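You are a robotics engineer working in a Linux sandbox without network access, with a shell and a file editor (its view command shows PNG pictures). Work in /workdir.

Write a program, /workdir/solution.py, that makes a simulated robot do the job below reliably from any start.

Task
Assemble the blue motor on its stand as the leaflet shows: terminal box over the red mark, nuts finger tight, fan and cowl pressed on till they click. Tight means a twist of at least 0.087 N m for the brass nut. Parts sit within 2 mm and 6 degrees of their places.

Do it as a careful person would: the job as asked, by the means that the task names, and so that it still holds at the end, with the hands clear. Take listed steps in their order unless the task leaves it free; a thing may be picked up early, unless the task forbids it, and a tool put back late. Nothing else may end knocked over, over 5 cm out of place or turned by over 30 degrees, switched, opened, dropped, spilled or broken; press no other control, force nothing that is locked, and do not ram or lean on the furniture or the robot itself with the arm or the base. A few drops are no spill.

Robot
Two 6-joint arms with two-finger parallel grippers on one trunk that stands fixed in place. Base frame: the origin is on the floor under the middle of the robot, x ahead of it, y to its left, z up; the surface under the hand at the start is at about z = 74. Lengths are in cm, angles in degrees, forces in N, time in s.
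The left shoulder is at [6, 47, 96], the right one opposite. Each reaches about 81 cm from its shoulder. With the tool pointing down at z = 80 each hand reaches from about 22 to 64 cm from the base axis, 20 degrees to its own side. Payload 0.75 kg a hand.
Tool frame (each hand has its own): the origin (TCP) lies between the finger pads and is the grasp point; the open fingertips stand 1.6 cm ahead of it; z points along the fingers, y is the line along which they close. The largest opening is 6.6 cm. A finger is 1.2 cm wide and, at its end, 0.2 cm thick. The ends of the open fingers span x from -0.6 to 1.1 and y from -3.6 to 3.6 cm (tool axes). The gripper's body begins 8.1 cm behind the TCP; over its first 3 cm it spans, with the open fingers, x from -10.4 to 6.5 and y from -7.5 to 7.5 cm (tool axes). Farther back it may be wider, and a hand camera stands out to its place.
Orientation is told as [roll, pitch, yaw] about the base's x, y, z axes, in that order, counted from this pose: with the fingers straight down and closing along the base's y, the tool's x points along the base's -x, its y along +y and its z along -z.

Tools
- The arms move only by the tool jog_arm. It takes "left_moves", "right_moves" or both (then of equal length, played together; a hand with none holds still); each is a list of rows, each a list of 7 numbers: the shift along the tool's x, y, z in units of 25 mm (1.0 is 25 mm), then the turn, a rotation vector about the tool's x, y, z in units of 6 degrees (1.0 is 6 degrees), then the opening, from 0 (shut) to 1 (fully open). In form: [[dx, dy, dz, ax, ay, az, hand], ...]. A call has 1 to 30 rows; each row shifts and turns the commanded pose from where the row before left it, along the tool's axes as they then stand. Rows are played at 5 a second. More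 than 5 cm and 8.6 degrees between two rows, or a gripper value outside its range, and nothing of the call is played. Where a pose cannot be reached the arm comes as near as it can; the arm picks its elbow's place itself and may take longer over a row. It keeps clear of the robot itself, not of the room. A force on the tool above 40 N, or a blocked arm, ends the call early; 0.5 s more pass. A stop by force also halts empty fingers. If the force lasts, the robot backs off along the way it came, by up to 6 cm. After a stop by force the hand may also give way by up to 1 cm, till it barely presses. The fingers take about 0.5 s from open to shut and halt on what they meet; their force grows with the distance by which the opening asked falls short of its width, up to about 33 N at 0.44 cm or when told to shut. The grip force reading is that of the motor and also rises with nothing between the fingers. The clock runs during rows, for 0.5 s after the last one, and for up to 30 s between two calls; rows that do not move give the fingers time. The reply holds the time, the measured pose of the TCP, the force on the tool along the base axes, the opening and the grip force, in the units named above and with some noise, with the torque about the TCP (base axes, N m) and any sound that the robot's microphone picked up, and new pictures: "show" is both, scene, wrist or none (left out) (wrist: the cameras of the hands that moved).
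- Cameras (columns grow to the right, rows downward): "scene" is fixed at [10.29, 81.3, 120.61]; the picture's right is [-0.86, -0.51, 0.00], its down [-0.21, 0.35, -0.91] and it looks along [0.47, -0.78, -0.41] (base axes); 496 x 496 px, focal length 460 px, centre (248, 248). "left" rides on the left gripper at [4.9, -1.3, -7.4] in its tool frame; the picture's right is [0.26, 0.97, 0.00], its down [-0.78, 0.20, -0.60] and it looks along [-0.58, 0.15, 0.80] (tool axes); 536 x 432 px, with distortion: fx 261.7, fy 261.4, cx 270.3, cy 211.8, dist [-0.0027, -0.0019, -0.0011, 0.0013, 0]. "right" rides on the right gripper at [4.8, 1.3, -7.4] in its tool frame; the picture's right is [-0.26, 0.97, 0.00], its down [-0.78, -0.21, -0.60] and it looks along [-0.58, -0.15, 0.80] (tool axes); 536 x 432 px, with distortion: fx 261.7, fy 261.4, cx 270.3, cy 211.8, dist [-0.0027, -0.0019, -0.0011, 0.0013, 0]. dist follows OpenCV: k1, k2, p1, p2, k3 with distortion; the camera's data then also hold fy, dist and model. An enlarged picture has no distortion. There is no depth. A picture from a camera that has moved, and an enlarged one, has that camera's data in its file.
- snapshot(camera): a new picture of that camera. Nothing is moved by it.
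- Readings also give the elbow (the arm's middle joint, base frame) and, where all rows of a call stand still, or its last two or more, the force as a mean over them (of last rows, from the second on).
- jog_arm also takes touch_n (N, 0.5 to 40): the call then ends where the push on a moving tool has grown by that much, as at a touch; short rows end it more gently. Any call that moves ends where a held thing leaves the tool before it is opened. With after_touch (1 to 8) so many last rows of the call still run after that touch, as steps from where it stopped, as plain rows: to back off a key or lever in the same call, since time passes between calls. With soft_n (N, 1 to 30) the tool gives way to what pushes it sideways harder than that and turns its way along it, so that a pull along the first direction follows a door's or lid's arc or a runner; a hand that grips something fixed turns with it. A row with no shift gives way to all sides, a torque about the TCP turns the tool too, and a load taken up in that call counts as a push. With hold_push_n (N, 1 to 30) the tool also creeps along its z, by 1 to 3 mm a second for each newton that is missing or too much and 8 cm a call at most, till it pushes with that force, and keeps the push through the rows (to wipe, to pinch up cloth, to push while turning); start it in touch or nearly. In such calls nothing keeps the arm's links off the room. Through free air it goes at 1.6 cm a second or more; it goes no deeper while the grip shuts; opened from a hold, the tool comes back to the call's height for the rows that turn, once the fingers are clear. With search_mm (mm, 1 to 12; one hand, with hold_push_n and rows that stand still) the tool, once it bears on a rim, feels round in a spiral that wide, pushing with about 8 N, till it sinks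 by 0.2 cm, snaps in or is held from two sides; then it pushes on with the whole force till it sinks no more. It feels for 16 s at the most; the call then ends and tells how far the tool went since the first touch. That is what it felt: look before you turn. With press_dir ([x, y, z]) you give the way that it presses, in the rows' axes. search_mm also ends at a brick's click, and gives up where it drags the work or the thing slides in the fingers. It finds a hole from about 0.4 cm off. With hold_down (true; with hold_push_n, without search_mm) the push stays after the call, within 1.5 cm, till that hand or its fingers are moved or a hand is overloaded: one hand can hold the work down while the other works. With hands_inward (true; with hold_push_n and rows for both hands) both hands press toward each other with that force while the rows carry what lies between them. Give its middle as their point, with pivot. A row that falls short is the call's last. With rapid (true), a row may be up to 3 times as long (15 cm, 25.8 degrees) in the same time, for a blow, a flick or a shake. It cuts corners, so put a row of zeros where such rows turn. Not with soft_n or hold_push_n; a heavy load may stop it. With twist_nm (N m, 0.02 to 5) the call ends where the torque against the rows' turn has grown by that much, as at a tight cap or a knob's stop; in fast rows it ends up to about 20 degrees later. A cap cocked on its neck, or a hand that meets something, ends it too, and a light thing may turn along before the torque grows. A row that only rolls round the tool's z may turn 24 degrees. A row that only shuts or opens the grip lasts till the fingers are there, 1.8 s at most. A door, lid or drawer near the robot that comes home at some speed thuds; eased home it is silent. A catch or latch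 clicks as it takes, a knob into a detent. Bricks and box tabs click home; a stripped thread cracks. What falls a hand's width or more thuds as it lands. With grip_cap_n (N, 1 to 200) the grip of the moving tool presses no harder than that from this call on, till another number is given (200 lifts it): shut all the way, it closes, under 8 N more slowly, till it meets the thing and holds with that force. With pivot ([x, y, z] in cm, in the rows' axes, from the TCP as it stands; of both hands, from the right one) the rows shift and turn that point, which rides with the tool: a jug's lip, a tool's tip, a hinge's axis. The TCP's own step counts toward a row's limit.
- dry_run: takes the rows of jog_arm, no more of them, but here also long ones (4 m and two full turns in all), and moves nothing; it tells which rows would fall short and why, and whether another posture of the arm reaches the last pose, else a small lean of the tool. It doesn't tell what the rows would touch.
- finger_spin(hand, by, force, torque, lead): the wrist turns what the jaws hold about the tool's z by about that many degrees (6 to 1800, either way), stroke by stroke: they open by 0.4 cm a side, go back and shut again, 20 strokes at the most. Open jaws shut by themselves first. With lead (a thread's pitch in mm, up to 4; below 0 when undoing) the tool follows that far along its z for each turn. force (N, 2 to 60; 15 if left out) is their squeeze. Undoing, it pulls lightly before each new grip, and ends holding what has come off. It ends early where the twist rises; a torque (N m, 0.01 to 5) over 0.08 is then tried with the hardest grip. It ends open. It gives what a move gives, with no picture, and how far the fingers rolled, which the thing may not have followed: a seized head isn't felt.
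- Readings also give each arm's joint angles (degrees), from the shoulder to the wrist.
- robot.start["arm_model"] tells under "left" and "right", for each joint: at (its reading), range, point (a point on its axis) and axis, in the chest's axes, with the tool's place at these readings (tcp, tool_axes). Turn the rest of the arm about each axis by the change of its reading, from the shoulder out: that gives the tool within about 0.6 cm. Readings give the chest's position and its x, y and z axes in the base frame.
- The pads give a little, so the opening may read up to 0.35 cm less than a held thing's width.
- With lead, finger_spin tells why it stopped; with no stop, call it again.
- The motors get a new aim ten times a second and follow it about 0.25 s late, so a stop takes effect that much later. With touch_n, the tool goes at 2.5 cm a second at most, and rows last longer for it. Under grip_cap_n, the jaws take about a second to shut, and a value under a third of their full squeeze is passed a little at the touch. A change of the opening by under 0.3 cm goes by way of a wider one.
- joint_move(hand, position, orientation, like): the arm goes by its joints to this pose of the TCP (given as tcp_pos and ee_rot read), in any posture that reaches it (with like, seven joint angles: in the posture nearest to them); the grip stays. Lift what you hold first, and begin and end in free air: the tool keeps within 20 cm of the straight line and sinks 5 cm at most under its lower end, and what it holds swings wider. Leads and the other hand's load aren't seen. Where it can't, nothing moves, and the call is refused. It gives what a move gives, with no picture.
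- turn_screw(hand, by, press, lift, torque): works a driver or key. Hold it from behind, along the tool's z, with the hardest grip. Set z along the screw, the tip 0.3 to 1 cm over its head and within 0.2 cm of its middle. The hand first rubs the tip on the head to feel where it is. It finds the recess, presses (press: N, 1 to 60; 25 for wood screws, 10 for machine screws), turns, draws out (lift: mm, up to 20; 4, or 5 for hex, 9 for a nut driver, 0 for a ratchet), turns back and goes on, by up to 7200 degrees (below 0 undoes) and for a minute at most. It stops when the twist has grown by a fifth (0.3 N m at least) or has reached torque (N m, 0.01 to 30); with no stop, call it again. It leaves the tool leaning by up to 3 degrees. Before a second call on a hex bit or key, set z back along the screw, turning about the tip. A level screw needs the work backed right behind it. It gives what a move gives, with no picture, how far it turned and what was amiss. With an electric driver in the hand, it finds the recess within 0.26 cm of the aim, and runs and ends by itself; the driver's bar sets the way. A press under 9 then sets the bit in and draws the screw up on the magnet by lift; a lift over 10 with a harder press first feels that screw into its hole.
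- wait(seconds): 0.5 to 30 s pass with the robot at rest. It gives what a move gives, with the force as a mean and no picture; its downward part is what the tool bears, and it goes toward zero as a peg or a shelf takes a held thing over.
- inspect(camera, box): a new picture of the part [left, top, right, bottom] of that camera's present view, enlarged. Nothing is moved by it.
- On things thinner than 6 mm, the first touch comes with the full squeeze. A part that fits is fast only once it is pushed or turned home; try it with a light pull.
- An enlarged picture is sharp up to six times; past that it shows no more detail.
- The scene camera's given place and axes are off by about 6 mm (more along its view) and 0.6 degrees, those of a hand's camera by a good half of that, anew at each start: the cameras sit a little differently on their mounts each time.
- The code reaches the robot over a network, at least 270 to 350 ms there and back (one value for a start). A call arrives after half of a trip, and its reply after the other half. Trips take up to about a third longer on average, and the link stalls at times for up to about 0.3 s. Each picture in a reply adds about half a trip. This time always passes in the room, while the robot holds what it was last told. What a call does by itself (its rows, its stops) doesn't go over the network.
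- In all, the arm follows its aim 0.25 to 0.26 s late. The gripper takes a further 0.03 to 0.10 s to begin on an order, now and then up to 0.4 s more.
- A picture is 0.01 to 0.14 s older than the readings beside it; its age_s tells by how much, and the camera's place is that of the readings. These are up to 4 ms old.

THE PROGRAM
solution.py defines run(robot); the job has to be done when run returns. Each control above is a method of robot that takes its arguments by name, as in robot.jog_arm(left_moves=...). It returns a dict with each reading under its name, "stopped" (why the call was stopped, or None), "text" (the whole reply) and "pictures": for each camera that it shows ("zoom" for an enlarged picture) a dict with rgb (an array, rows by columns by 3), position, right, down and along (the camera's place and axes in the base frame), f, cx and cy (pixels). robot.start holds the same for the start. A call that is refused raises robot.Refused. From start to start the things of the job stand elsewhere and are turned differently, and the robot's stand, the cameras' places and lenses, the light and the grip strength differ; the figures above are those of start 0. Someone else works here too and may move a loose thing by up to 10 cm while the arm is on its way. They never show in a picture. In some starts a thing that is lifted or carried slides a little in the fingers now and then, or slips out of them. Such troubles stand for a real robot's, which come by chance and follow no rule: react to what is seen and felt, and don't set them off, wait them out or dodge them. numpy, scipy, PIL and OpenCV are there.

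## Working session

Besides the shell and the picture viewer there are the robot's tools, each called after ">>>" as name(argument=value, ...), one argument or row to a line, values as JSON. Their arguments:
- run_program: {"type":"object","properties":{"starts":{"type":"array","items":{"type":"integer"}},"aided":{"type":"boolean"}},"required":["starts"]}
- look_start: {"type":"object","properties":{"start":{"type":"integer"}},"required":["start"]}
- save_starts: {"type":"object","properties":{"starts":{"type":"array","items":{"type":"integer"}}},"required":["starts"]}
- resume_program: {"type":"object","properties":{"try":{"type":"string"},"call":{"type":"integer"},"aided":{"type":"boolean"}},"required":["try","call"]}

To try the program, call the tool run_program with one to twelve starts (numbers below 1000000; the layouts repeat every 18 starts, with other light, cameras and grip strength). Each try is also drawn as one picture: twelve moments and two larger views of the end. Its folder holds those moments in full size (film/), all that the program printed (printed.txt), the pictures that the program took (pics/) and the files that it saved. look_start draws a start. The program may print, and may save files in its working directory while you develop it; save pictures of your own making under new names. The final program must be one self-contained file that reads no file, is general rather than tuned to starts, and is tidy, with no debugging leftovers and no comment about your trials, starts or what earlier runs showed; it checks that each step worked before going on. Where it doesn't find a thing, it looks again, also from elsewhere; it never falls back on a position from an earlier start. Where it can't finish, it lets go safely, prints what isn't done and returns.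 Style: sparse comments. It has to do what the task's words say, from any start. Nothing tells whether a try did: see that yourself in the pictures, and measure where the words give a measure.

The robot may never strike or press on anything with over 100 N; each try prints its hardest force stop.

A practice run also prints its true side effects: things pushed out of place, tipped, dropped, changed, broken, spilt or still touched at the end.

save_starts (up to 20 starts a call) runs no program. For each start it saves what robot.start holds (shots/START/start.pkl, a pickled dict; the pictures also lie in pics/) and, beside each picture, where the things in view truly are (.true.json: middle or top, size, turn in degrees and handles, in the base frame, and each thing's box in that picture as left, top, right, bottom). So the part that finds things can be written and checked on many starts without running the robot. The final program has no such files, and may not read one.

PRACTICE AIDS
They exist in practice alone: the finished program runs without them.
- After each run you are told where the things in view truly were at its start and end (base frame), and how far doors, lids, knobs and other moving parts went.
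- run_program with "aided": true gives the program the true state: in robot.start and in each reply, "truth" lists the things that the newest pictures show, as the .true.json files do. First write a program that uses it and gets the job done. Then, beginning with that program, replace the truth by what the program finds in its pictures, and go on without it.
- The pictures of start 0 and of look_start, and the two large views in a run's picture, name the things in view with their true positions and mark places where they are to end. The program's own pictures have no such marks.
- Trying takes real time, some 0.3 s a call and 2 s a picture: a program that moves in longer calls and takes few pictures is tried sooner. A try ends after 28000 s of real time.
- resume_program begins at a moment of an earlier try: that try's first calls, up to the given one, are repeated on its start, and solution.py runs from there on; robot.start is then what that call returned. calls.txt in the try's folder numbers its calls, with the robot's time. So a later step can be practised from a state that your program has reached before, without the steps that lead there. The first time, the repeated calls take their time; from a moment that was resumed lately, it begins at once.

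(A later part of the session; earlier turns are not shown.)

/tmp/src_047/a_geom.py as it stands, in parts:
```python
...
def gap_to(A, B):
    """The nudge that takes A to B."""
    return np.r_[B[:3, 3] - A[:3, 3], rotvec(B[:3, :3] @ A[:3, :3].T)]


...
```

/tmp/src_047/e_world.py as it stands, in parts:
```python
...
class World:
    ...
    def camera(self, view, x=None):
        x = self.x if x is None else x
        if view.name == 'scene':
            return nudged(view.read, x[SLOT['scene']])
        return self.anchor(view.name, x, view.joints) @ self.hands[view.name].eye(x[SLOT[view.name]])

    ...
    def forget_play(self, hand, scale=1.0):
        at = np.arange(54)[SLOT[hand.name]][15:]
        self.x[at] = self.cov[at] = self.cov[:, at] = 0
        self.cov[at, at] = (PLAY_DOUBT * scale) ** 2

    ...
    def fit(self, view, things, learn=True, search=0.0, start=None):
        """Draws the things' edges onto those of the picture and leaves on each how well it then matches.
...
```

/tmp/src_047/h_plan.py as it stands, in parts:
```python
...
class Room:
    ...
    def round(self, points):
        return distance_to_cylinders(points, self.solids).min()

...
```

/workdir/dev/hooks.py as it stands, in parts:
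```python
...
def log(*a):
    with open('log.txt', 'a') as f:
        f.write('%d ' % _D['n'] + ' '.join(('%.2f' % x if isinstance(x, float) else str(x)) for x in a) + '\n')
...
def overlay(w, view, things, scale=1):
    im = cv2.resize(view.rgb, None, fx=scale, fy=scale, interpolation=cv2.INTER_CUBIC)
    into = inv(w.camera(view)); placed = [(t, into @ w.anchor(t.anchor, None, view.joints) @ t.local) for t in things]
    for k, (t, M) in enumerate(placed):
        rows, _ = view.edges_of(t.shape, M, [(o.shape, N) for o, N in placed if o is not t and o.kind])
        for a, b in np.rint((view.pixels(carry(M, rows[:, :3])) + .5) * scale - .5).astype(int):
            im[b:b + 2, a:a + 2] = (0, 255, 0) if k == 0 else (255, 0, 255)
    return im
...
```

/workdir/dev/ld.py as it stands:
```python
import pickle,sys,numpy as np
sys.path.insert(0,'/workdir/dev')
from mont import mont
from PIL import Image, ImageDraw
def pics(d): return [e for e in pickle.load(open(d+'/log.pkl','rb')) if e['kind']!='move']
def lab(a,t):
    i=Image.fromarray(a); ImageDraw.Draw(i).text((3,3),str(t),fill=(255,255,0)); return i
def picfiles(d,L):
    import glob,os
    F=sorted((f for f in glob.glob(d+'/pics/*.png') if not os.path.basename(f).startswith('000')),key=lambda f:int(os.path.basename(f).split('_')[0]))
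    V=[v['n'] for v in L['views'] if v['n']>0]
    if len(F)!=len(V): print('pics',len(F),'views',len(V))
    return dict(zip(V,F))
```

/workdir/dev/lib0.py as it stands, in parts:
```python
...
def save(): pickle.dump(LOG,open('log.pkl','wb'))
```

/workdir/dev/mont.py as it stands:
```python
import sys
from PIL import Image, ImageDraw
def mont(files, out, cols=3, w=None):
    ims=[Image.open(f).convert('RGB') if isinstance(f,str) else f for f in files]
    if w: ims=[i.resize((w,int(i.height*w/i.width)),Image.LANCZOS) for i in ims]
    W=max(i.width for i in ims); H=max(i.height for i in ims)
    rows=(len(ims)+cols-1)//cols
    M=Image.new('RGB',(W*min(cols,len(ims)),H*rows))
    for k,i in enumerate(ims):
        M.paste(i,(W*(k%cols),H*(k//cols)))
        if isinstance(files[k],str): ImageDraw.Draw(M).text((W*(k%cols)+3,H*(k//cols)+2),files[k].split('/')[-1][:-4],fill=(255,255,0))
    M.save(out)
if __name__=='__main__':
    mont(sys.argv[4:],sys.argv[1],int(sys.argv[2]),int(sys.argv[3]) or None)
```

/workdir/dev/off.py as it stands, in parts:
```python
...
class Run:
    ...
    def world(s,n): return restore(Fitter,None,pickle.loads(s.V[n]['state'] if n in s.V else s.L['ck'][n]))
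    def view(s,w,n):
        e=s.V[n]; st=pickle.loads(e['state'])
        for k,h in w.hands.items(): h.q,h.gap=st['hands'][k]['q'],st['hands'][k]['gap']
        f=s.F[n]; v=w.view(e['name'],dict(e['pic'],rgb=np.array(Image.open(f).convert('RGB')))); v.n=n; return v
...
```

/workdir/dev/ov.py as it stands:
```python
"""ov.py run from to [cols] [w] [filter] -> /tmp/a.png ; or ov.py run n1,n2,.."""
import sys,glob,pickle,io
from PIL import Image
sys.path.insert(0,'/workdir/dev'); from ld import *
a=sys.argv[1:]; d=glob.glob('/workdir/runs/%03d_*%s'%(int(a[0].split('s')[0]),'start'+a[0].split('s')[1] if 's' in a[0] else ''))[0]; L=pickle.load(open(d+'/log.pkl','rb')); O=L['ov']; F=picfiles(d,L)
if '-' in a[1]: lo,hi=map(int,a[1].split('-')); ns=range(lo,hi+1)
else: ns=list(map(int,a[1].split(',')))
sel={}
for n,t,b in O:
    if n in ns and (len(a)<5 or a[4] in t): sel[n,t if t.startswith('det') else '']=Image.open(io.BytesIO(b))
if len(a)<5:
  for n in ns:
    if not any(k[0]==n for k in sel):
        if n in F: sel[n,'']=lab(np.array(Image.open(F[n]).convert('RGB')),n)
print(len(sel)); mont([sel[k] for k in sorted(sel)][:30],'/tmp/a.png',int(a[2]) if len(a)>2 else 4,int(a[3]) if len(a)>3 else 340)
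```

```bash
cd /workdir && cat src/i_pick.py src/z_main.py
```

```text
# ---------------------------------------------------------------- taking and setting down

def resting(T, kind):
    """The pose in which a part comes to stand when it is let go on the bench at T."""
    return frame([*T[:2, 3], min(kind.levels)], rot_z(heading(T[:, 0])))


class Handler(Planner):
    """Picks things up, carries them and lets them down by touch."""

    def approach(self, hand, thing, grip, grasp):
        """Brings the open fingers round a thing, looking at it on the way."""
        def target(rise):
            return shifted(self.pose(thing) @ grasp, UP * rise)

        before = self.middle(thing)
        top = carry(self.pose(thing), thing.kind.cloud)[:, 2].max()
        hover = top + 1.0 - carry(target(0), finger_points(grip.gap))[:, 2].min()
        hand.opening = 1.0
        level = max(OVERHEAD, top + 4)
        back = min(18, (target(0)[2, 3] - 1.5 - level) / target(0)[2, 2])
        lookout = hand.leaned_to_reach(target(0) @ frame(-UP * back))
        self.travel(self.use(hand), climb(hand, lookout, level, None)[-1])
        self.confirm(hand, thing, 1.2)
        if norm(self.middle(thing) - before) > 1.2:
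            raise Trouble(f'the {thing.kind.name} has been moved')
        hand.opening = min(1.0, grip.gap / WIDEST)
        self.travel(hand, target(max(hover, 2)))
        self.confirm(hand, thing, 0.5)
        if norm(hand.home_in(TIP, target(0), 0.17 if thing.kind.span < 2 else 0.25, 1.5)) > 0.4:
            raise Trouble(f'the fingers do not get round the {thing.kind.name}')
        if grip is GRIPS[WASHER][1]:
            hand.sink(TIP, carry(target(-0.4), TIP), 3, True)

    def grab(self, hand, thing, grip, grasp):
        self.approach(hand, thing, grip, grasp)
        pose = self.pose(thing)
        hand.set_gap(0)
        log('gap', hand.gap, 'for', grip.width)
        if not grip.width - 0.5 < hand.gap < 1.05 * grip.width + 0.15:
            hand.set_gap(grip.gap)
            raise Trouble(f'the fingers missed the {thing.kind.name}')
        local = inv(hand.tool()) @ pose
        thing.anchor, thing.local = hand.name, shifted(local, [0, -carry(local, grip.point)[1], 0])
        hand.load, hand.grip = thing, grip

    def see_load(self, hand, point, radius):
        """Measures where the hand is over the motor and how the load sits in the fingers; it may have slid or swung."""
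        thing, held = hand.load, hand.load.local
        view, best = self.look(hand.name, point, radius), (0.42, held, None)
        pinch = carry(held, hand.grip.point)
        lever = np.eye(6)
        lever[:3, 3:] = np.radians(np.cross(np.eye(3), held[:3, 3] - pinch)).T
        for loose, swung in ((0, 0), *[(1, angle) for angle in (0, 6, -6, 13, -13, 21, -21, 30, -30)]):
            if abs(swung) > 6 and best[0] > 0.6:
                break
            thing.local = frame(pinch, rot_y(swung)) @ shifted(held, -pinch)
            thing.doubt = lever * np.square([0.3, 0.1, 0.3, 3, 6, 6] if loose else [0.08, 0.08, 0.06, 1.5, 2, 1.5]) @ lever.T
            accept = self.fit(view, [thing] + self.motor(), search=0.8 * loose)
            log('   load', loose, swung, thing.match, thing.tint, thing.seen)
            if thing.match - 0.05 * loose > best[0] and thing.tint > 0.4:
                best = (thing.match - 0.05 * loose, thing.local, accept)
        thing.match, thing.local, accept = best
        keep(self, view, [thing] + self.motor(), 'LOAD') if not accept else None
        if accept:
            accept()
        return accept is not None

    def take_up(self, hand, thing, grip, grasp):
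        self.grab(hand, thing, grip, grasp)
        hand.rise(2.5)
        self.see_load(hand, self.middle(thing), thing.kind.span + 1)
        log('taken', gap_to(inv(grasp), thing.local), hand.force)

    def drag(self, hand, thing, grip, grasp, path):
        """Slides a thing along the bench through these poses."""
        self.grab(hand, thing, grip, grasp)
        hand.load, start, poses = None, hand.tool(), []
        held, z = inv(thing.local), start[2, 3] - 0.2
        for goal in (T @ held for T in path[1:]):
            way = gap_to(start, goal) * [1, 1, 0, 1, 1, 1]
            poses += [shifted(nudged(start, way * u), UP * (z - start[2, 3])) for u in (1 / 3, 2 / 3, 1)]
            start = goal
        hand.follow(poses)
        hand.load = thing
        self.release(hand, 'bench', resting(self.pose(thing), thing.kind))

    def let_down(self, hand, seat, height, push, steer=False):
        hand.sink(hand.load.local[:3, 3], self.seat_pose(seat, 0, height)[:3, 3], push, steer)

    def bring(self, hand, seat):
        """Holds the load just over the place where it first meets its guides; returns its turn there."""
        def goal(height):
            return self.seat_pose(seat, turn, seat.entry + height) @ inv(thing.local)

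        thing, mouth = hand.load, self.seat_pose(seat, 0, seat.entry + 0.5)[:3, 3]
        room = Room(self, mouth, thing)
        for _ in range(3):
            cost, turn = self.best_turn(hand, seat, inv(thing.local), hand.grip.width + 0.4, room)
            log('bring', cost, turn)
            if not hand.reaches(goal(1.1), 60):
                break
            self.travel(hand, hand.leaned_to_reach(goal(2.3)))
            for height, within, askew in ((1.1, 0.5, 0.7), (0.25, 0.1, 1.3))[:2 if seat.anchor == 'stand' else 1]:
                if not self.see_load(hand, mouth, thing.kind.radius + 3) and seat.anchor == 'stand':
                    raise Trouble(f'the {thing.kind.name} is not seen in the fingers')
                if norm(gap_to(hand.tool(), goal(height))[3:]) > 7:
                    break
                hand.home_in(thing.local[:3, 3], goal(height), within, askew)
            else:
                return turn
        raise Trouble(f'the {thing.kind.name} sits badly in the fingers')

    def off_seat(self, seat, thing):
        return (self.pose(thing) - self.seat_pose(seat))[:3, 3]

    def release(self, hand, anchor, local):
        thing = hand.load
        if norm(hand.force) > 9 and thing.kind not in (SPACER, WASHER, STATOR):
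            hand.follow([hand.tool()])
        hand.load = None
        hand.set_gap(hand.grip.width + 0.6)
        thing.anchor, thing.local, thing.doubt = anchor, local, None
        hand.rise(2.5)

    def set_down(self, hand, stop):
        self.bring(hand, stop)
        self.let_down(hand, stop, -0.5, 3)
        self.release(hand, 'bench', resting(self.pose(hand.load), stop.kind))


# ---------------------------------------------------------------- turning nuts

PITCH = 0.1


class Turner(Handler):
    """Runs nuts down with the fingers, stroke by stroke."""

    def holds_fast(self, hand):
        """Tries the load with a light pull."""
        hand.follow([hand.tool()])
        before = hand.tool()
        hand.line_to(shifted(before, UP * 0.6), 0.2)
        risen = (hand.tool() - before)[2, 3]
        log('pull', risen, hand.force)
        hand.follow([before])
        return risen < 0.3

    def start_nut(self, hand, seat):
        """Presses the nut onto the rod's end and turns it till the thread has taken it."""
        axis = self.seat_pose(seat)[:3, 3]
        self.let_down(hand, seat, 0.3, 5, True)
        T, poses = shifted(hand.tool(), -UP * 0.3), []
        for angle in range(8, 121, 8):
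            pose = frame(axis, rot_z(-angle)) @ shifted(T, -axis)
            if angle > 32 and not hand.reaches(pose):
                break
            poses.append(pose)
        hand.follow(poses)
        return self.holds_fast(hand)

    def longest_stroke(self, nut, point):
        """The hand, lean, middle yaw and angle of the longest stroke in which a nut can be turned."""
        room, strokes = Room(self, point, nut), []
        for hand, lean in ((hand, lean) for hand in self.hands.values() for lean in (0, 6, 12, 18, 24, 30, 36, 42)):
            middle = heading(point - hand.shoulder)
            for half in range(0, 151, 30):
                poses = [frame(point, attitude(middle + side * (half + 4), lean)) @ frame(-END) for side in (-1, 1)]
                if not all(hand.reaches(T, 59) and room.tightness(T, 2.2) < math.inf for T in poses):
                    break
                if half:
                    strokes.append((math.log(half) - lean / 30, hand, lean, middle, 2 * half))
        if not strokes:
            raise Trouble('a nut cannot be reached for turning')
        return max(strokes, key=lambda stroke: stroke[0])[1:]

    def snug(self, hand):
        """Turns on slowly till the twist is well beyond finger tight, or the nut's corners begin to part the jaws."""
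        firm, gap = 0, hand.gap
        for _ in range(10):
            hand.slide(np.zeros(3), turn=-UP * (3.5 - 2 * firm), about=END)
            twist = hand.torque[2] - np.cross(hand.tool()[:3, :3] @ END / 100, hand.force)[2]
            log('   snug', twist, hand.torque, hand.gap)
            firm = firm + 1 if twist > 0.22 - 0.06 * (hand.gap > gap + 0.08) else 0
            if firm == 2:
                return True
        return False

    def tighten(self, nut, seat):
        point = self.seat_pose(seat, 0, 0.55)[:3, 3]
        hand, lean, middle, stroke = self.longest_stroke(nut, point)
        log('stroke', hand.name, lean, stroke)
        point, trim = point + UP * lean / 250, np.zeros(3)

        def pose(yaw):
            return frame(point + trim, attitude(middle + yaw, lean)) @ frame(-END)

        def sweep(to, pace, **options):
            start = wrap(heading(hand.tool()[:, 1]) - 90 - middle)
            yaws = np.linspace(start, to, math.ceil(abs(to - start) / pace) + 1)[1:]
            return hand.follow([pose(yaw) for yaw in yaws], rapid=pace > 8, **options)

        hand.opening = 2.3 / WIDEST
        self.travel(self.use(hand), shifted(pose(0), UP * 2.5))
        self.fit(self.look(hand.name, point, 5), self.motor(), search=0.5)()
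        hand.home_in(END, pose(0), 0.3, 1.5)
        while (left := self.off_seat(seat, nut)[2] / PITCH * 360) > -1080:
            sweep(stroke / 2, 24 - lean / 3)
            off = point - carry(hand.tool(), END)
            trim += 0.6 * off
            if norm(off) > 0.3:
                hand.slide(off)
            hand.set_gap(0)
            if hand.gap < 0.8:
                hand.set_gap(2.3)
                self.lose(nut)
                raise Trouble('a nut has come off')
            stopped = sweep(-stroke / 2, 22 - lean / 3) if left > stroke + 400 else sweep(-stroke / 2, 8, twist_nm=0.13)
            log('   turned', left, off, point - carry(hand.tool(), END), hand.gap, hand.torque, hand.force)
            nut.local = shifted(nut.local, -UP * PITCH * stroke / 360)
            tight = stopped and self.snug(hand)
            hand.set_gap(2.3)
            if tight:
                nut.local = frame(seat.point, rot_z(heading((inv(self.anchor('stand')) @ hand.tool())[:, 1])))
                return hand.rise(2.5)
        raise Trouble('a nut does not get tight')


# ---------------------------------------------------------------- the job

STEPS = [Seat(SPACER, 0, 0.87, 0.75), Seat(BEARING, 0.4, 0.47, 0.15), Seat(ROTOR, -3.4, 4.6), Seat(STATOR, 0, 8.05, 0.8),
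         Seat(BEARING, 6.37, 3.73, 0.1), Seat(SHIELD, 6.38, 2.7),
         *[Seat(WASHER, 7.18, 0.87, 0.3, rod) for rod in RODS], *[Seat(NUT, 7.38, 0.64, 0.3, rod) for rod in RODS],
         Seat(FAN, 8.42, 1.7), Seat(COWL, 7.1, 1.7), Seat(CAPACITOR, 1.5, 2.0, 0, CUP)]


class Fitter(Turner):
    """Puts the parts on in the leaflet's order and checks each."""

    def insert(self, hand, seat):
        """Gets the load onto its guides and down to where it is let go; False if it sticks on the way."""
        thing, clicks, snaps = hand.load, hand.clicks, seat.kind in (FAN, COWL)
        drop = seat.let_go(inv(thing.local))
        if seat.kind in (SPACER, WASHER):
            # A thin ring swings in the fingers when it is pushed; let go at the first touch, it finds its way.
            self.let_down(hand, seat, max(drop, seat.entry - 0.4), 2.5, True)
            off = self.off_seat(seat, thing)
            log('down', off, drop)
            return off[2] < seat.entry - 0.25 or (off[2] < max(drop, seat.entry) + 0.25 and norm(off[:2]) < 0.12)
        self.let_down(hand, seat, max(drop, seat.entry - 0.3), 5, True)
        for radius in (0.15, 0.25, 0.35, 0):
            self.let_down(hand, seat, drop or -0.5, 11 if snaps else 6)
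            if snaps and hand.clicks > clicks:
                return True
            if self.off_seat(seat, thing)[2] < drop + 0.5:
                self.see_load(hand, self.middle(thing), thing.kind.span + 2)
                log('down', self.off_seat(seat, thing), drop)
                if self.off_seat(seat, thing)[2] < drop + (0.5 if snaps else 0.2):
                    return True
            if radius:
                hand.stir(radius)
        return False

    def put_on(self, hand, seat):
        thing = hand.load
        for _ in range(3):
            turn = self.bring(hand, seat)
            checkpoint(self, 'hover')
            if self.start_nut(hand, seat) if seat.kind is NUT else self.insert(hand, seat):
                self.release(hand, 'stand', frame(seat.point + UP * seat.entry * (seat.kind is NUT), rot_z(turn)))
                return
            hand.rise(seat.entry + 2.3 - self.off_seat(seat, thing)[2])
        raise Trouble(f'the {seat.kind.name} does not go on')

    def sits(self, hand, thing):
        """Whether a part is seen in its seat and, if it is to click, has done so."""
        view = self.look(hand.name, self.middle(thing), thing.kind.span + 2)
        twin = Thing(thing.kind, 'stand', thing.local, spread(0.05, 0.03, 0.7, 12 if thing.kind is NUT else 1))
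        accept = self.fit(view, [twin] + [t for t in self.motor() if t is not thing])
        log('SITS', thing.kind.name, twin.match, twin.tint, twin.seen)
        if twin.match < (0.66 if thing.kind.span < 2 else 0.42) or twin.tint < 0.4:
            keep(self, view, [twin], 'NOT SEATED')
            return False
        accept()
        thing.local = frame(thing.local[:3, 3], rot_z(heading(twin.local[:, 0])))
        return sum(h.clicks for h in self.hands.values()) >= {FAN: 1, COWL: 2}.get(thing.kind, -9)

    def press_home(self, hand, seat):
        """Presses and rubs a part that has not gone home with the fingertips."""
        top, clicks = self.seat_pose(seat, 0, seat.kind.height)[:3, 3], hand.clicks
        snaps = seat.kind in (FAN, COWL)
        hand.set_gap(max(0.6, GRIPS[seat.kind][0].width - 0.8))
        hand.home_in(END, frame(top + UP * 1.3, hand.tool()[:3, :3]) @ frame(-END), 0.12)
        for radius in (0.25, 0.35, 0):
            hand.sink(END, top - UP * 0.4 * snaps, 15 if snaps else 3.5, True)
            if hand.clicks > clicks or carry(hand.tool(), END)[2] < top[2] + 0.1 or not radius:
                break
            hand.stir(radius)
        hand.rise(2.5)

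    def check(self, thing, seat):
        """Makes sure of a part that has been put on. One that has fallen off is taken up again."""
        hand = min(self.hands.values(), key=lambda h: norm(h.tool()[:3, 3] - self.middle(thing)))
        for _ in range(0 if seat.kind in (ROTOR, STATOR, NUT) else 2):
            if self.sits(hand, thing):
                return
            self.press_home(hand, seat)
        if self.sits(hand, thing):
            return
        self.face(hand, self.middle(thing), 20, 10, 30)
        if self.sits(hand, thing):
            return
        self.lose(thing)
        missing = self.lacking(seat.kind)
        self.seek(seat.kind, self.lost_at[seat.kind])
        if self.lacking(seat.kind) < missing:
            raise Trouble(f'the {seat.kind.name} has fallen off')
        self.things.append(thing)
        self.doubtful.append(seat.kind.name)

    def carry_on(self, thing, seat):
        """Takes a thing one leg further on its way; returns the hand if that now holds it for its seat."""
        if thing.kind is STATOR:
            legs, in_way = self.sliding_plan(thing, seat)
            plan, path = legs[0]
            log('legs', [(p.hand.name, P[-1][:2, 3], round(heading(P[-1][:, 0]))) for p, P in legs], [t.kind.name for t in in_way])
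            if in_way:
                thing, plan = in_way[0], self.aside(in_way[0], [T for _, poses in legs for T in poses])
            elif len(legs) > 1:
                return self.drag(plan.hand, thing, plan.grip, plan.grasp, path)
        else:
            plan = self.plan(thing, seat)
        log('plan', thing.kind.name, plan.cost, plan.hand.name, angle_between(plan.grasp[:3, 2], -UP), plan.seat.point)
        self.take_up(plan.hand, thing, plan.grip, plan.grasp)
        return plan.hand if plan.seat is seat else self.set_down(plan.hand, plan.seat)

    def holder(self, seat, keep_hold):
        """The hand that still holds the part for a seat. Any other load is set down, or noted as lost."""
        for hand in self.hands.values():
            thing = hand.load
            if thing and hand.gap < 0.15:
                hand.load = None
                self.lose(thing)
            elif thing:
                grasp, room = inv(thing.local), Room(self, self.seat_pose(seat)[:3, 3], thing)
                if keep_hold and thing.kind is seat.kind and self.best_turn(hand, seat, grasp, hand.gap, room)[0] < math.inf:
                    return hand
                self.set_down(hand, self.nearest_stop(hand))
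        return None

    def occupant(self, seat):
        return next((t for t in self.motor() if t.kind is seat.kind and norm(t.local[:3, 3] - seat.point) < 1), None)

    def mount(self, seat, keep_hold):
        for _ in range(9):
            thing = self.occupant(seat)
            if thing:
                if seat.kind is NUT:
                    self.tighten(thing, seat)
                return self.check(thing, seat)
            hand = self.holder(seat, keep_hold) or self.carry_on(self.loose(seat.kind), seat)
            if hand:
                self.put_on(hand, seat)
            checkpoint(self, 'leg')
        raise Trouble(f'the {seat.kind.name} does not get to the stand')

    def finish(self):
        failures = 0
        while self.done < len(STEPS):
            checkpoint(self, f'step {self.done} {STEPS[self.done].kind.name}')
            try:
                self.mount(STEPS[self.done], keep_hold=failures % 2)
                self.done, failures = self.done + 1, 0
            except Trouble as trouble:
                log('TROUBLE', trouble)
                failures += 1
                if failures > 7:
                    raise

    def leave(self):
        with suppress(Trouble):
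            self.holder(STEPS[0], keep_hold=False)
        for hand in self.hands.values():
            with suppress(Trouble):
                hand.load = None
                hand.set_gap(hand.gap + 0.8)
                self.park(hand)


def run(robot):
    fitter = Fitter(robot)
    try:
        fitter.find_stand()
        fitter.survey()
        fitter.finish()
        print(f'Not surely in place: {", ".join(fitter.doubtful)}.' if fitter.doubtful else 'The motor is assembled.')
    except Trouble as trouble:
        print(f'Stopped: {trouble}. Not done:', ', '.join(seat.kind.name for seat in STEPS[fitter.done:]))
    fitter.leave()
```

```bash
cd /workdir && ls runs | tail -15 && cat dev/off.py && cat dev/hooks.py && cat dev/lg.sh && dev/lg.sh 47s20 55 95 all | cut -c1-170 | head -70
```

```text
044_start4
045_start4
046_start2
046_start5
046_start7
047_start18
047_start19
047_start20
047_start21
047_start24
047_start26
047_start27
047_start28
047_start31
047_start34
"""offline replay helpers"""
import glob,pickle,time,os,sys
for _f in sorted(glob.glob('/workdir/src/*.py'))+['/workdir/dev/hooks.py']: exec(compile(open(_f).read(),_f,'exec'))
sys.path.insert(0,'/workdir/dev')
from ld import lab,mont,Image,picfiles
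def log(*a): pass
class Run:
    def __init__(s,name):
        s.d=glob.glob('/workdir/runs/'+name)[0]; s.L=pickle.load(open(s.d+'/log.pkl','rb')); s.V={v['n']:v for v in s.L['views']}; s.F=picfiles(s.d,s.L)
    def world(s,n): return restore(Fitter,None,pickle.loads(s.V[n]['state'] if n in s.V else s.L['ck'][n]))
    def view(s,w,n):
        e=s.V[n]; st=pickle.loads(e['state'])
        for k,h in w.hands.items(): h.q,h.gap=st['hands'][k]['q'],st['hands'][k]['gap']
        f=s.F[n]; v=w.view(e['name'],dict(e['pic'],rgb=np.array(Image.open(f).convert('RGB')))); v.n=n; return v
def truth_of(s):
    import re
    blk=open('/workdir/truth_all.txt').read().split('--- ')[1:][s%18]; out=[]
    for l in blk.strip().split('\n')[1:]:
        a=[eval(t) for t in re.findall(r'\[[^\]]*\]',l)]; out.append((l.split('[')[0].strip(),np.array(a[0]),float(l.split(']')[2].split()[0])))
    return out
class Fake: pass
def fresh(s):
    r=Fake(); r.start=pickle.load(open(f'/workdir/shots/{s}/start.pkl','rb')); return Fitter(r)


# ================================================================ DEV HOOKS
import pickle as _pk, time as _time, traceback as _tb, base64 as _b64, zlib as _zl
np.set_printoptions(precision=2, suppress=True, linewidth=200)
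_D = dict(n=0, views=[], ov=[], ck={}, t0=_time.time(), clock=0, truth=None, moves=[])
def log(*a):
    with open('log.txt', 'a') as f:
        f.write('%d ' % _D['n'] + ' '.join(('%.2f' % x if isinstance(x, float) else str(x)) for x in a) + '\n')
class _Robot:
    def __init__(s, r): s._r = r; s.start = r.start; s.Refused = r.Refused
    def __getattr__(s, name):
        def call(**k):
            _D['n'] += 1; _D['last'] = name
            try: rep = getattr(s._r, name)(**k)
            except s.Refused as e:
                log('REFUSED', name, e); raise
            _D['clock'] = rep.get('clock', _D['clock']); _D['truth'] = rep.get('truth') or _D['truth']
            if 'left_tcp_pos' in rep:
                extra = [l for l in rep['text'].split('\n') if not l.startswith(('clock', 'left_', 'right_', 'chest', 'left joints allow', 'right joints allow', 'truth'))]
                if extra: log('  !', name, ' / '.join(extra)[:400])
            return rep
        return call
def overlay(w, view, things, scale=1):
    im = cv2.resize(view.rgb, None, fx=scale, fy=scale, interpolation=cv2.INTER_CUBIC)
    into = inv(w.camera(view)); placed = [(t, into @ w.anchor(t.anchor, None, view.joints) @ t.local) for t in things]
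    for k, (t, M) in enumerate(placed):
        rows, _ = view.edges_of(t.shape, M, [(o.shape, N) for o, N in placed if o is not t and o.kind])
        for a, b in np.rint((view.pixels(carry(M, rows[:, :3])) + .5) * scale - .5).astype(int):
            im[b:b + 2, a:a + 2] = (0, 255, 0) if k == 0 else (255, 0, 255)
    return im
def _GRIPS(): return [g for gs in GRIPS.values() for g in gs] + SLIDING_GRIPS
def _thing(t): return dict(t.__dict__, kind=t.kind and t.kind.name, shape=None)
def _state(w):
    return dict(x=w.x.copy(), cov=w.cov.copy(), stand_guess=w.stand_guess, things=[_thing(t) for t in w.things],
                hands={n: {k: (w.things.index(v) if isinstance(v, Thing) else _GRIPS().index(v) if isinstance(v, Grip) else v) for k, v in h.__dict__.items() if k not in ('robot', 'errors', 'heard')} for n, h in w.hands.items()},
                rest={k: v for k, v in w.__dict__.items() if k not in ('robot', 'x', 'cov', 'hands', 'stand_guess', 'stand', 'things', 'lost_at')}, lost={k.name: v for k, v in w.lost_at.items()})
def mkthing(d):
    K = {k.name: k for k in globals().values() if isinstance(k, Kind)}
    t = Thing(K[d['kind']], d['anchor'], d['local']); t.__dict__.update({k: v for k, v in d.items() if k not in ('kind', 'shape')}); return t
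def restore(cls, robot, s):
    w = cls.__new__(cls); w.robot = robot; w.x = s['x'].copy(); w.cov = s['cov'].copy(); w.stand_guess = s['stand_guess']
    w.stand = Thing(STAND, 'stand', np.eye(4)); w.things = [mkthing(d) for d in s['things']]; w.__dict__.update(s['rest']); w.hands = {}
    for n, d in s['hands'].items():
        h = w.hands[n] = Hand.__new__(Hand); h.__dict__.update(d); h.robot = robot; h.errors = w.x[SLOT[n]]; h.heard = ''
        if h.load is not None: h.load = w.things[h.load]
        h.grip = _GRIPS()[d['grip']] if d.get('grip') is not None else None; h.clicks = d.get('clicks', 0)
    w.__dict__.setdefault('doubtful', [])
    w.lost_at = {k: s['lost'][k.name] for k in NEEDED if k.name in s.get('lost', {})}
    return w
def checkpoint(w, tag):
    if w.robot is None: return
    if _D.get('last') in ('inspect', 'snapshot'): w.robot.wait(seconds=0.5)
    _D['ck'][_D['n']] = _pk.dumps(_state(w)); log('=== CK', tag, 'real', round(_time.time() - _D['t0']), 'cpu', round(_time.process_time()), 'clock', _D['clock'])
def _wrap(cls, name):
    def deco(f):
        old = getattr(cls, name); setattr(cls, name, lambda *a, **k: f(old, *a, **k))
    return deco
def install():
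    @_wrap(World, 'view')
    def _(old, w, name, picture):
        v = old(w, name, picture); v.n = _D['n']
        _D['views'].append(dict(n=v.n, name=name, pic={k: x for k, x in picture.items() if k != 'rgb'}, state=_pk.dumps(_state(w)), truth=_D['truth']))
        return v
    @_wrap(World, 'fit')
    def _(old, w, view, things, *a, **k):
        acc = old(w, view, things, *a, **k)
        if _D.get('quiet'): return acc
        def accept():
            before = [w.pose(t) for t in things]; acc()
            txt = ' '.join('%s %.2f/%.2f' % (t.kind.name[:6] if t.kind else 'f', t.match, t.seen) for t in things if t.seen > 0.03 or t is things[0])
            log('  fit', view.name, txt, 'd', gap_to(before[0], w.pose(things[0])))
            keep(w, view, things, txt)
        return accept
    @_wrap(World, 'detect')
    def _(old, w, view, kind, *a, **k):
        _D['quiet'] = True; t0 = _time.time()
        try: found = old(w, view, kind, *a, **k)
        finally: _D['quiet'] = False
        if found:
            log('  detect', kind.name, [(t.local[:3, 3].round(1).tolist(), round(t.match, 2)) for t in found], '%.1fs' % (_time.time() - t0))
            keep(w, view, found, 'det ' + kind.name)
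        return found
    @_wrap(Hand, 'send')
    def _(old, h, aims, *a, **k):
        why = old(h, aims, *a, **k)
        with open('moves.txt', 'a') as f:
            f.write('%d %s rows %d tcp %s lag %s q %s gap %.2f F %s M %s %s\n' % (_D['n'], h.name[0], len(aims), h.tool()[:3, 3], h.inverse(h.aim) - h.q, h.q.round(0), h.gap, h.force.round(0), h.torque, why or ''))
        return why
def keep(w, view, things, txt=''):
    im = overlay(w, view, things); cv2.putText(im, '%d %s' % (view.n, txt), (3, 16), 0, 0.55, (255, 255, 0), 2)
    _D['ov'].append((view.n, txt, cv2.imencode('.jpg', im[..., ::-1], [1, 88])[1].tobytes()))
_run = globals().get('run')
def run(robot):
    install(); r = _Robot(robot)
    try:
        if 'experiment' in globals():
            w = None
            if _STATE:
                w = restore(Fitter, r, _pk.loads(_zl.decompress(_b64.b64decode(_STATE))))
                for h in w.hands.values(): h.take(robot.start)
            experiment(r, w)
        else: _run(r)
    except Exception:
        log(_tb.format_exc()); print(_tb.format_exc()[-900:])
    finally:
        log('END real', round(_time.time() - _D['t0']), 'cpu', round(_time.process_time()), 'clock', _D['clock'])
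        _pk.dump({k: _D[k] for k in ('views', 'ov', 'ck')}, open('log.pkl', 'wb'))
_STATE = None
#!/bin/bash
# lg.sh RUN [from to] [all]
f=$(ls -d /workdir/runs/$(printf %03d ${1%%s*})_*$( [[ $1 == *s* ]] && echo start${1##*s}) | head -1)/log.txt
awk -v a=${2:-0} -v b=${3:-99999} '($1+0>=a && $1+0<=b) || $1+0==0' $f | if [ -z "$4" ]; then grep -v "   off\|   load\|   sink\|box \["; else cat; fi | sed 's/np.float64//g; s/array//g' | cut -c1-${W:-220}
55   fit left spacer 0.93/1.00 d [ 0.01  0.05 -0.   -0.02 -0.05  0.02]
57   fit left spacer 0.74/1.00 d [ 0.04 -0.01 -0.01 -0.11  0.11 -0.02]
57    off [-0.06  0.02 -2.03] [-0.09  0.22  0.05] 2.20
58    off [ 0.03  0.02 -0.86] [-0.08  0.24  0.02] 3.40
59    off [ 0.06  0.01 -0.42] [-0.1   0.14  0.  ] 2.70
60    off [ 0.13 -0.08  0.06] [-0.14 -0.07 -0.2 ] 2.30
61 gap 2.42 for 2.50
63    load 0 0 0.87 0.98 0.79
63    load 1 0 0.88 0.98 0.79
63    load 1 6 0.87 0.98 0.79
63    load 1 -6 0.87 0.98 0.82
63   fit left spacer 0.87/0.82 d [ 0.03  0.03  0.01 -0.77 -0.04 -0.  ]
63 taken [-0.14  0.03 -0.08  0.81 -0.09 -0.09] [-0.4 -1.2 -5. ]
63 bring 2.06 135
65    load 0 0 0.81 0.98 0.78
65    load 1 0 0.81 0.98 0.80
65    load 1 6 0.81 0.98 0.80
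65    load 1 -6 0.83 0.98 0.81
65   fit left spacer 0.81/0.81 stand 0.71/0.35 d [-0.04 -0.   -0.03  0.46 -1.32 -0.05]
65    off [ 0.06  0.01 -0.83] [-0.57  1.32 -0.21] 3.10
66    off [ 0.2   0.16 -0.12] [-0.39 -0.14  0.43] 1.20
67    load 0 0 0.85 0.98 0.77
67    load 1 0 0.85 0.98 0.77
67    load 1 6 0.84 0.98 0.77
67    load 1 -6 0.82 0.98 0.80
67   fit left spacer 0.85/0.80 stand 0.70/0.34 d [ 0.01  0.    0.01  0.71 -0.29 -0.  ]
67    off [ 0.18  0.18 -0.99] [-1.04  0.15  0.43] 1.20
68    off [ 0.15 -0.09 -0.46] [-1.27 -0.13  0.22] 1.20
69    off [-0.02 -0.07 -0.24] [-1.2  -0.07  0.22] 1.30
70    off [-0.17 -0.07 -0.2 ] [-1.03  0.22  0.21] 2.50
71    off [-0.14 -0.09  0.04] [-0.96  0.29  0.19] 1.90
72    off [-0.35 -0.1  -0.97] [-0.89  0.32  0.16] -3.80
73    off [-0.3  -0.12 -1.02] [-0.66  0.81  0.12] -2.20
74    off [ 0.01 -0.03 -0.41] [-0.75  0.63 -0.04] -2.10
75    off [-0.07 -0.01 -0.21] [-0.52  0.99 -0.08] -1.30
76    off [-0.1  -0.01 -0.18] [-0.4   1.1  -0.09] -1.90
77    off [-0.01 -0.    0.03] [-0.45  1.05 -0.1 ] -2.10
77 === CK hover real 205 cpu 28 clock 163.30
77    sink [-0.01  0.   -0.22] [ 7.4 -6.  -2.1]
78    sink [-0.06  0.05 -0.22] [ 5.7 -4.6 -1.1]
79    sink [ 0.06 -0.04 -0.02] [ 7.2 -5.7  2.7]
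79 down [-0.06  0.04  0.89] 0.87
81 === CK leg real 211 cpu 28 clock 170.10
82 SITS spacer ring 0.04 0.15 0.75
83    off [ 0.19 -0.05 -0.97] [0. 0. 0.] -7.06
84    off [-0.06 -0.04 -1.26] [0.26 0.37 0.01] -4.10
85    off [-0.27 -0.05 -1.03] [ 0.75  0.97 -0.05] -2.70
86    off [ 0.13 -0.05 -0.15] [ 0.52  0.78 -0.21] -4.40
87    off [ 0.09 -0.02 -0.2 ] [ 0.59  0.85 -0.21] -4.20
88    off [-0.16  0.   -0.43] [ 0.89  1.24 -0.21] -1.90
89    off [-0.14 -0.   -0.12] [ 0.97  1.35 -0.25] -1.10
90    off [-0.03 -0.    0.08] [ 0.89  1.28 -0.26] -2.50
90    sink [-0.03  0.02 -1.22] [ 4.5 -2.9 -2.5]
91    sink [ 0.01 -0.02 -1.02] [ 1.8 -1.6 -2.1]
92    sink [-0.05  0.07 -1.01] [-0.4 -0.5  0.3]
93    sink [-0.08  0.08 -0.87] [ 1.4 -1.4  0.3]
94    sink [-0.12  0.12 -0.73] [ 2.2 -1.3  1.2]
95    sink [-0.14  0.13 -0.7 ] [ 4.  -2.9  9.4]
```

```bash
cd /workdir && python dev/ov.py 47s20 63,65,67,82 2 640; grep -E "^(7[0-9]|8[0-5]) " runs/047_start20/moves.txt | cut -c1-200
```

```text
4
70 l rows 3 tcp [49.84 12.48 81.  ] lag [ 0.02 -0.64  0.05  0.19 -0.4   0.02] q [39. 53. 54. -2. 75. -9.] gap 2.42 F [1. 1. 2.] M [ 0.17  0.09 -0.01] 
71 l rows 3 tcp [49.82 12.52 80.76] lag [ 0.11 -0.88  0.43  0.17 -0.45  0.11] q [39. 53. 54. -2. 74. -9.] gap 2.42 F [ 1. -0.  2.] M [0.13 0.13 0.  ] 
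72 l rows 4 tcp [49.99 12.39 81.77] lag [ 0.11 -2.78  0.08 -0.18 -0.36  0.2 ] q [39. 52. 53. -2. 76. -9.] gap 2.42 F [ 3. -3. -4.] M [-0.17 -0.1   0.05] 
73 l rows 5 tcp [49.95 12.45 81.82] lag [ 0.17 -2.54  0.75 -0.09 -0.75  0.27] q [39. 52. 54. -2. 75. -9.] gap 2.42 F [ 8. -8. -2.] M [0.07 0.2  0.  ] 
74 l rows 5 tcp [49.66 12.57 81.21] lag [ 0.21 -2.67  0.88 -0.15 -0.93  0.22] q [39. 51. 56. -2. 74. -9.] gap 2.42 F [ 8. -5. -2.] M [0.06 0.19 0.03] 
75 l rows 4 tcp [49.7  12.52 81.01] lag [ 0.2  -2.31  0.6  -0.12 -0.59  0.19] q [39. 51. 56. -2. 73. -9.] gap 2.42 F [ 9. -7. -1.] M [0.07 0.18 0.01] 
76 l rows 3 tcp [49.71 12.5  80.98] lag [ 0.22 -2.24  0.83 -0.16 -0.72  0.22] q [39. 51. 56. -2. 72. -9.] gap 2.42 F [ 7. -6. -2.] M [0.07 0.19 0.03] 
77 l rows 3 tcp [49.64 12.55 80.77] lag [ 0.22 -2.32  0.91 -0.15 -0.79  0.23] q [39. 51. 57. -2. 72. -9.] gap 2.42 F [ 7. -6. -2.] M [ 0.08  0.18 -0.01] 
78 l rows 3 tcp [49.69 12.5  80.77] lag [ 0.19 -2.15  1.02 -0.09 -0.85  0.19] q [39. 51. 57. -2. 72. -9.] gap 2.42 F [ 6. -5. -1.] M [0.07 0.19 0.01] 
79 l rows 3 tcp [49.57 12.59 80.57] lag [ 0.18 -1.93  0.6  -0.08 -0.68  0.18] q [39. 51. 58. -2. 71. -9.] gap 2.42 F [ 7. -6.  3.] M [0.13 0.24 0.05] 
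80 l rows 1 tcp [49.53 12.66 80.34] lag [ 0.22 -1.79 -0.13 -0.1   0.09  0.28] q [39. 51. 58. -2. 71. -9.] gap 3.36 F [ 6. -5.  1.] M [-0.25 -0.1   0.03] 
81 l rows 7 tcp [49.55 12.65 82.26] lag [ 0.05 -3.13 -0.33 -0.01 -0.09  0.06] q [39. 50. 57. -3. 74. -9.] gap 3.36 F [ 4. -3. -7.] M [-0.1  -0.13  0.03] 
83 l rows 1 tcp [49.58 12.64 82.35] lag [ 0.06 -3.06 -0.29 -0.03 -0.11  0.08] q [39. 50. 56. -3. 74. -9.] gap 3.36 F [ 3. -2. -7.] M [-0.1  -0.15  0.  ] 
84 l rows 4 tcp [49.76 12.48 82.63] lag [ 0.08 -2.31 -0.09 -0.01 -0.61  0.12] q [39. 50. 56. -3. 74. -9.] gap 3.36 F [ 2. -2. -4.] M [0.12 0.1  0.03] 
85 l rows 5 tcp [49.92 12.38 82.41] lag [ 0.14 -1.95  0.13 -0.04 -0.41  0.17] q [39. 50. 56. -3. 73. -9.] gap 3.36 F [ 4. -4. -3.] M [0.09 0.18 0.01] 
```

View /tmp/a.png

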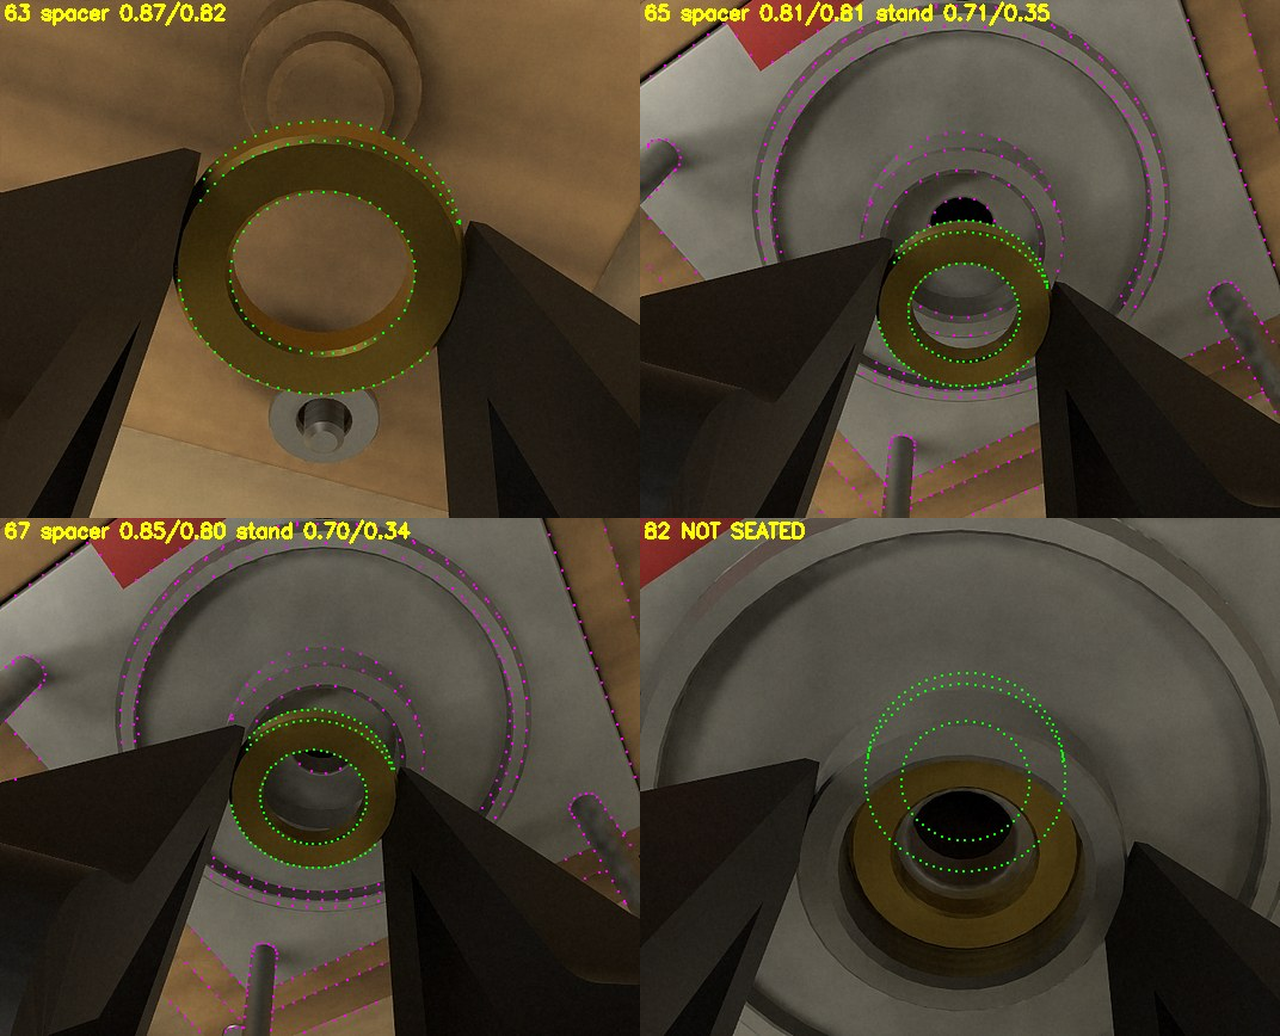

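```bash
cd /workdir && ls runs/047_start20/pics | sed -n 60,90p | tr '\n' ' '; python - <<'E'
import pickle
L=pickle.load(open('/workdir/runs/047_start20/log.pkl','rb'))
for v in L['views']:
    if 60<v['n']<130: print(v['n'],{k:(x if not isinstance(x,float) else round(x,3)) for k,x in v['pic'].items() if k in('age_s','position','f','cx','cy')})
E
sed -n 76,86p runs/047_start20/calls.txt | cut -c1-200; cat dev/ld.py
```

```text
072_zoom.png 074_zoom.json 074_zoom.png 081_zoom.json 081_zoom.png 084_zoom.json 084_zoom.png 086_zoom.json 086_zoom.png 104_zoom.json 104_zoom.png 125_zoom.json 125_zoom.png 153_zoom.json 153_zoom.png 158_zoom.json 158_zoom.png 160_left.json 160_left.png 161_zoom.json 161_zoom.png 162_zoom.json 162_zoom.png 163_zoom.json 163_zoom.png 164_zoom.json 164_zoom.png 165_zoom.json 165_zoom.png 169_zoom.json 169_zoom.png 63 {'position': array([34.28, 43.68, 87.23]), 'f': 994.2, 'cx': 275.0, 'cy': 350.9, 'age_s': 0.053}
65 {'position': array([45.23, 15.21, 89.89]), 'f': 598.5, 'cx': 276.0, 'cy': 335.4, 'age_s': 0.036}
67 {'position': array([45.27, 15.22, 89.28]), 'f': 574.0, 'cx': 266.9, 'cy': 304.1, 'age_s': 0.043}
82 {'position': array([45.27, 15.35, 89.67]), 'f': 833.8, 'cx': 278.9, 'cy': 401.3, 'age_s': 0.038}
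100 {'position': array([45.17, 15.25, 89.84]), 'f': 834.0, 'cx': 272.5, 'cy': 441.1, 'age_s': 0.047}
125 {'position': array([44.71, 15.59, 89.5 ]), 'f': 829.1, 'cx': 274.1, 'cy': 441.4, 'age_s': 0.025}
129 {'position': array([39.14, 12.29, 98.72]), 'f': 1471.8, 'cx': 250.4, 'cy': 730.7, 'age_s': 0.052}
76 161.8 s jog_arm
77 163.3 s jog_arm
78 164.9 s jog_arm
79 166.4 s jog_arm
80 167.8 s jog_arm
81 170.1 s jog_arm
82 170.5 s inspect
83 172.0 s jog_arm
84 173.7 s jog_arm
85 175.8 s jog_arm
86 177.8 s jog_arm
import pickle,sys,numpy as np
sys.path.insert(0,'/workdir/dev')
from mont import mont
from PIL import Image, ImageDraw
def pics(d): return [e for e in pickle.load(open(d+'/log.pkl','rb')) if e['kind']!='move']
def lab(a,t):
    i=Image.fromarray(a); ImageDraw.Draw(i).text((3,3),str(t),fill=(255,255,0)); return i
def picfiles(d,L):
    import glob,os
    F=sorted((f for f in glob.glob(d+'/pics/*.png') if not os.path.basename(f).startswith('000')),key=lambda f:int(os.path.basename(f).split('_')[0]))
    V=[v['n'] for v in L['views'] if v['n']>0]
    if len(F)!=len(V): print('pics',len(F),'views',len(V))
    return dict(zip(V,F))
```

```bash
cd /workdir && cat > dev/t33.py <<'E'
exec(open('/workdir/dev/off.py').read())
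R=Run(sys.argv[1]); ims=[]
for n in map(int,sys.argv[2].split(',')):
    w=R.world(n); v=R.view(w,n); h=w.hands[v.name]
    before=w.camera(v); ims.append(lab(overlay(w,v,[w.stand]),n))
    w.forget_play(h,12)
    acc=w.fit(v,[w.stand],search=1.2); acc()
    print(n,'match %.2f'%w.stand.match,'cam shift',gap_to(before,w.camera(v)),'play',h.errors[15:],'q',h.q)
    ims.append(lab(overlay(w,v,[w.stand]),n))
mont(ims,4,400).save('/tmp/a.png') if hasattr(mont(ims,4,400),'save') else None
E
cat dev/mont.py; python dev/t33.py 047_start20 67,82,100,125,129
```

```text
import sys
from PIL import Image, ImageDraw
def mont(files, out, cols=3, w=None):
    ims=[Image.open(f).convert('RGB') if isinstance(f,str) else f for f in files]
    if w: ims=[i.resize((w,int(i.height*w/i.width)),Image.LANCZOS) for i in ims]
    W=max(i.width for i in ims); H=max(i.height for i in ims)
    rows=(len(ims)+cols-1)//cols
    M=Image.new('RGB',(W*min(cols,len(ims)),H*rows))
    for k,i in enumerate(ims):
        M.paste(i,(W*(k%cols),H*(k//cols)))
        if isinstance(files[k],str): ImageDraw.Draw(M).text((W*(k%cols)+3,H*(k//cols)+2),files[k].split('/')[-1][:-4],fill=(255,255,0))
    M.save(out)
if __name__=='__main__':
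    mont(sys.argv[4:],sys.argv[1],int(sys.argv[2]),int(sys.argv[3]) or None)
67 match 0.67 cam shift [ 0.04  0.05  0.01 -0.17  0.18 -0.07] play [-0.11  0.02 -0.    0.25  0.09 -0.28] q [39.06 51.15 55.22 -2.29 74.94 -9.46]
82 match 0.30 cam shift [-0.25  0.22 -0.47  0.13  1.31  0.45] play [-0.21  0.17  0.85  0.74  0.16 -0.  ] q [38.96 50.   56.48 -2.53 73.82 -8.95]
100 match 0.23 cam shift [-0.49  0.17 -0.35  0.73  1.77  0.5 ] play [0.01 0.16 0.76 0.56 0.99 0.31] q [39.12 48.21 59.14 -2.81 70.31 -8.24]
125 match 0.22 cam shift [-0.52  0.12 -0.44  0.37  1.86  0.94] play [-0.03  0.2   0.82  0.89  0.74  0.56] q [39.19 45.46 64.65 -3.15 64.58 -7.73]
129 match 0.66 cam shift [-0.15  0.1  -0.32  0.26  0.82  0.15] play [-0.07  0.16  0.45  0.39  0.17 -0.03] q [44.02 30.58 72.44 -8.5  69.14 34.72]Traceback (most recent call last):
    format = EXTENSION[ext]
             ~~~~~~~~~^^^^^
KeyError: ''

The above exception was the direct cause of the following exception:

Traceback (most recent call last):
  File "/workdir/dev/t33.py", line 10, in <module>
    mont(ims,4,400).save('/tmp/a.png') if hasattr(mont(ims,4,400),'save') else None
                                                  ~~~~^^^^^^^^^^^
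  File "/workdir/dev/mont.py", line 12, in mont
    M.save(out)
    ~~~~~~^^^^^
ValueError: unknown file extension: 
```

```bash
cd /workdir && sed -i '$d' dev/t33.py && echo "mont(ims,'/tmp/a.png',4,400)" >> dev/t33.py && python dev/t33.py 047_start20 82,100,125,129 >/dev/null
```

```text
(no output)
```

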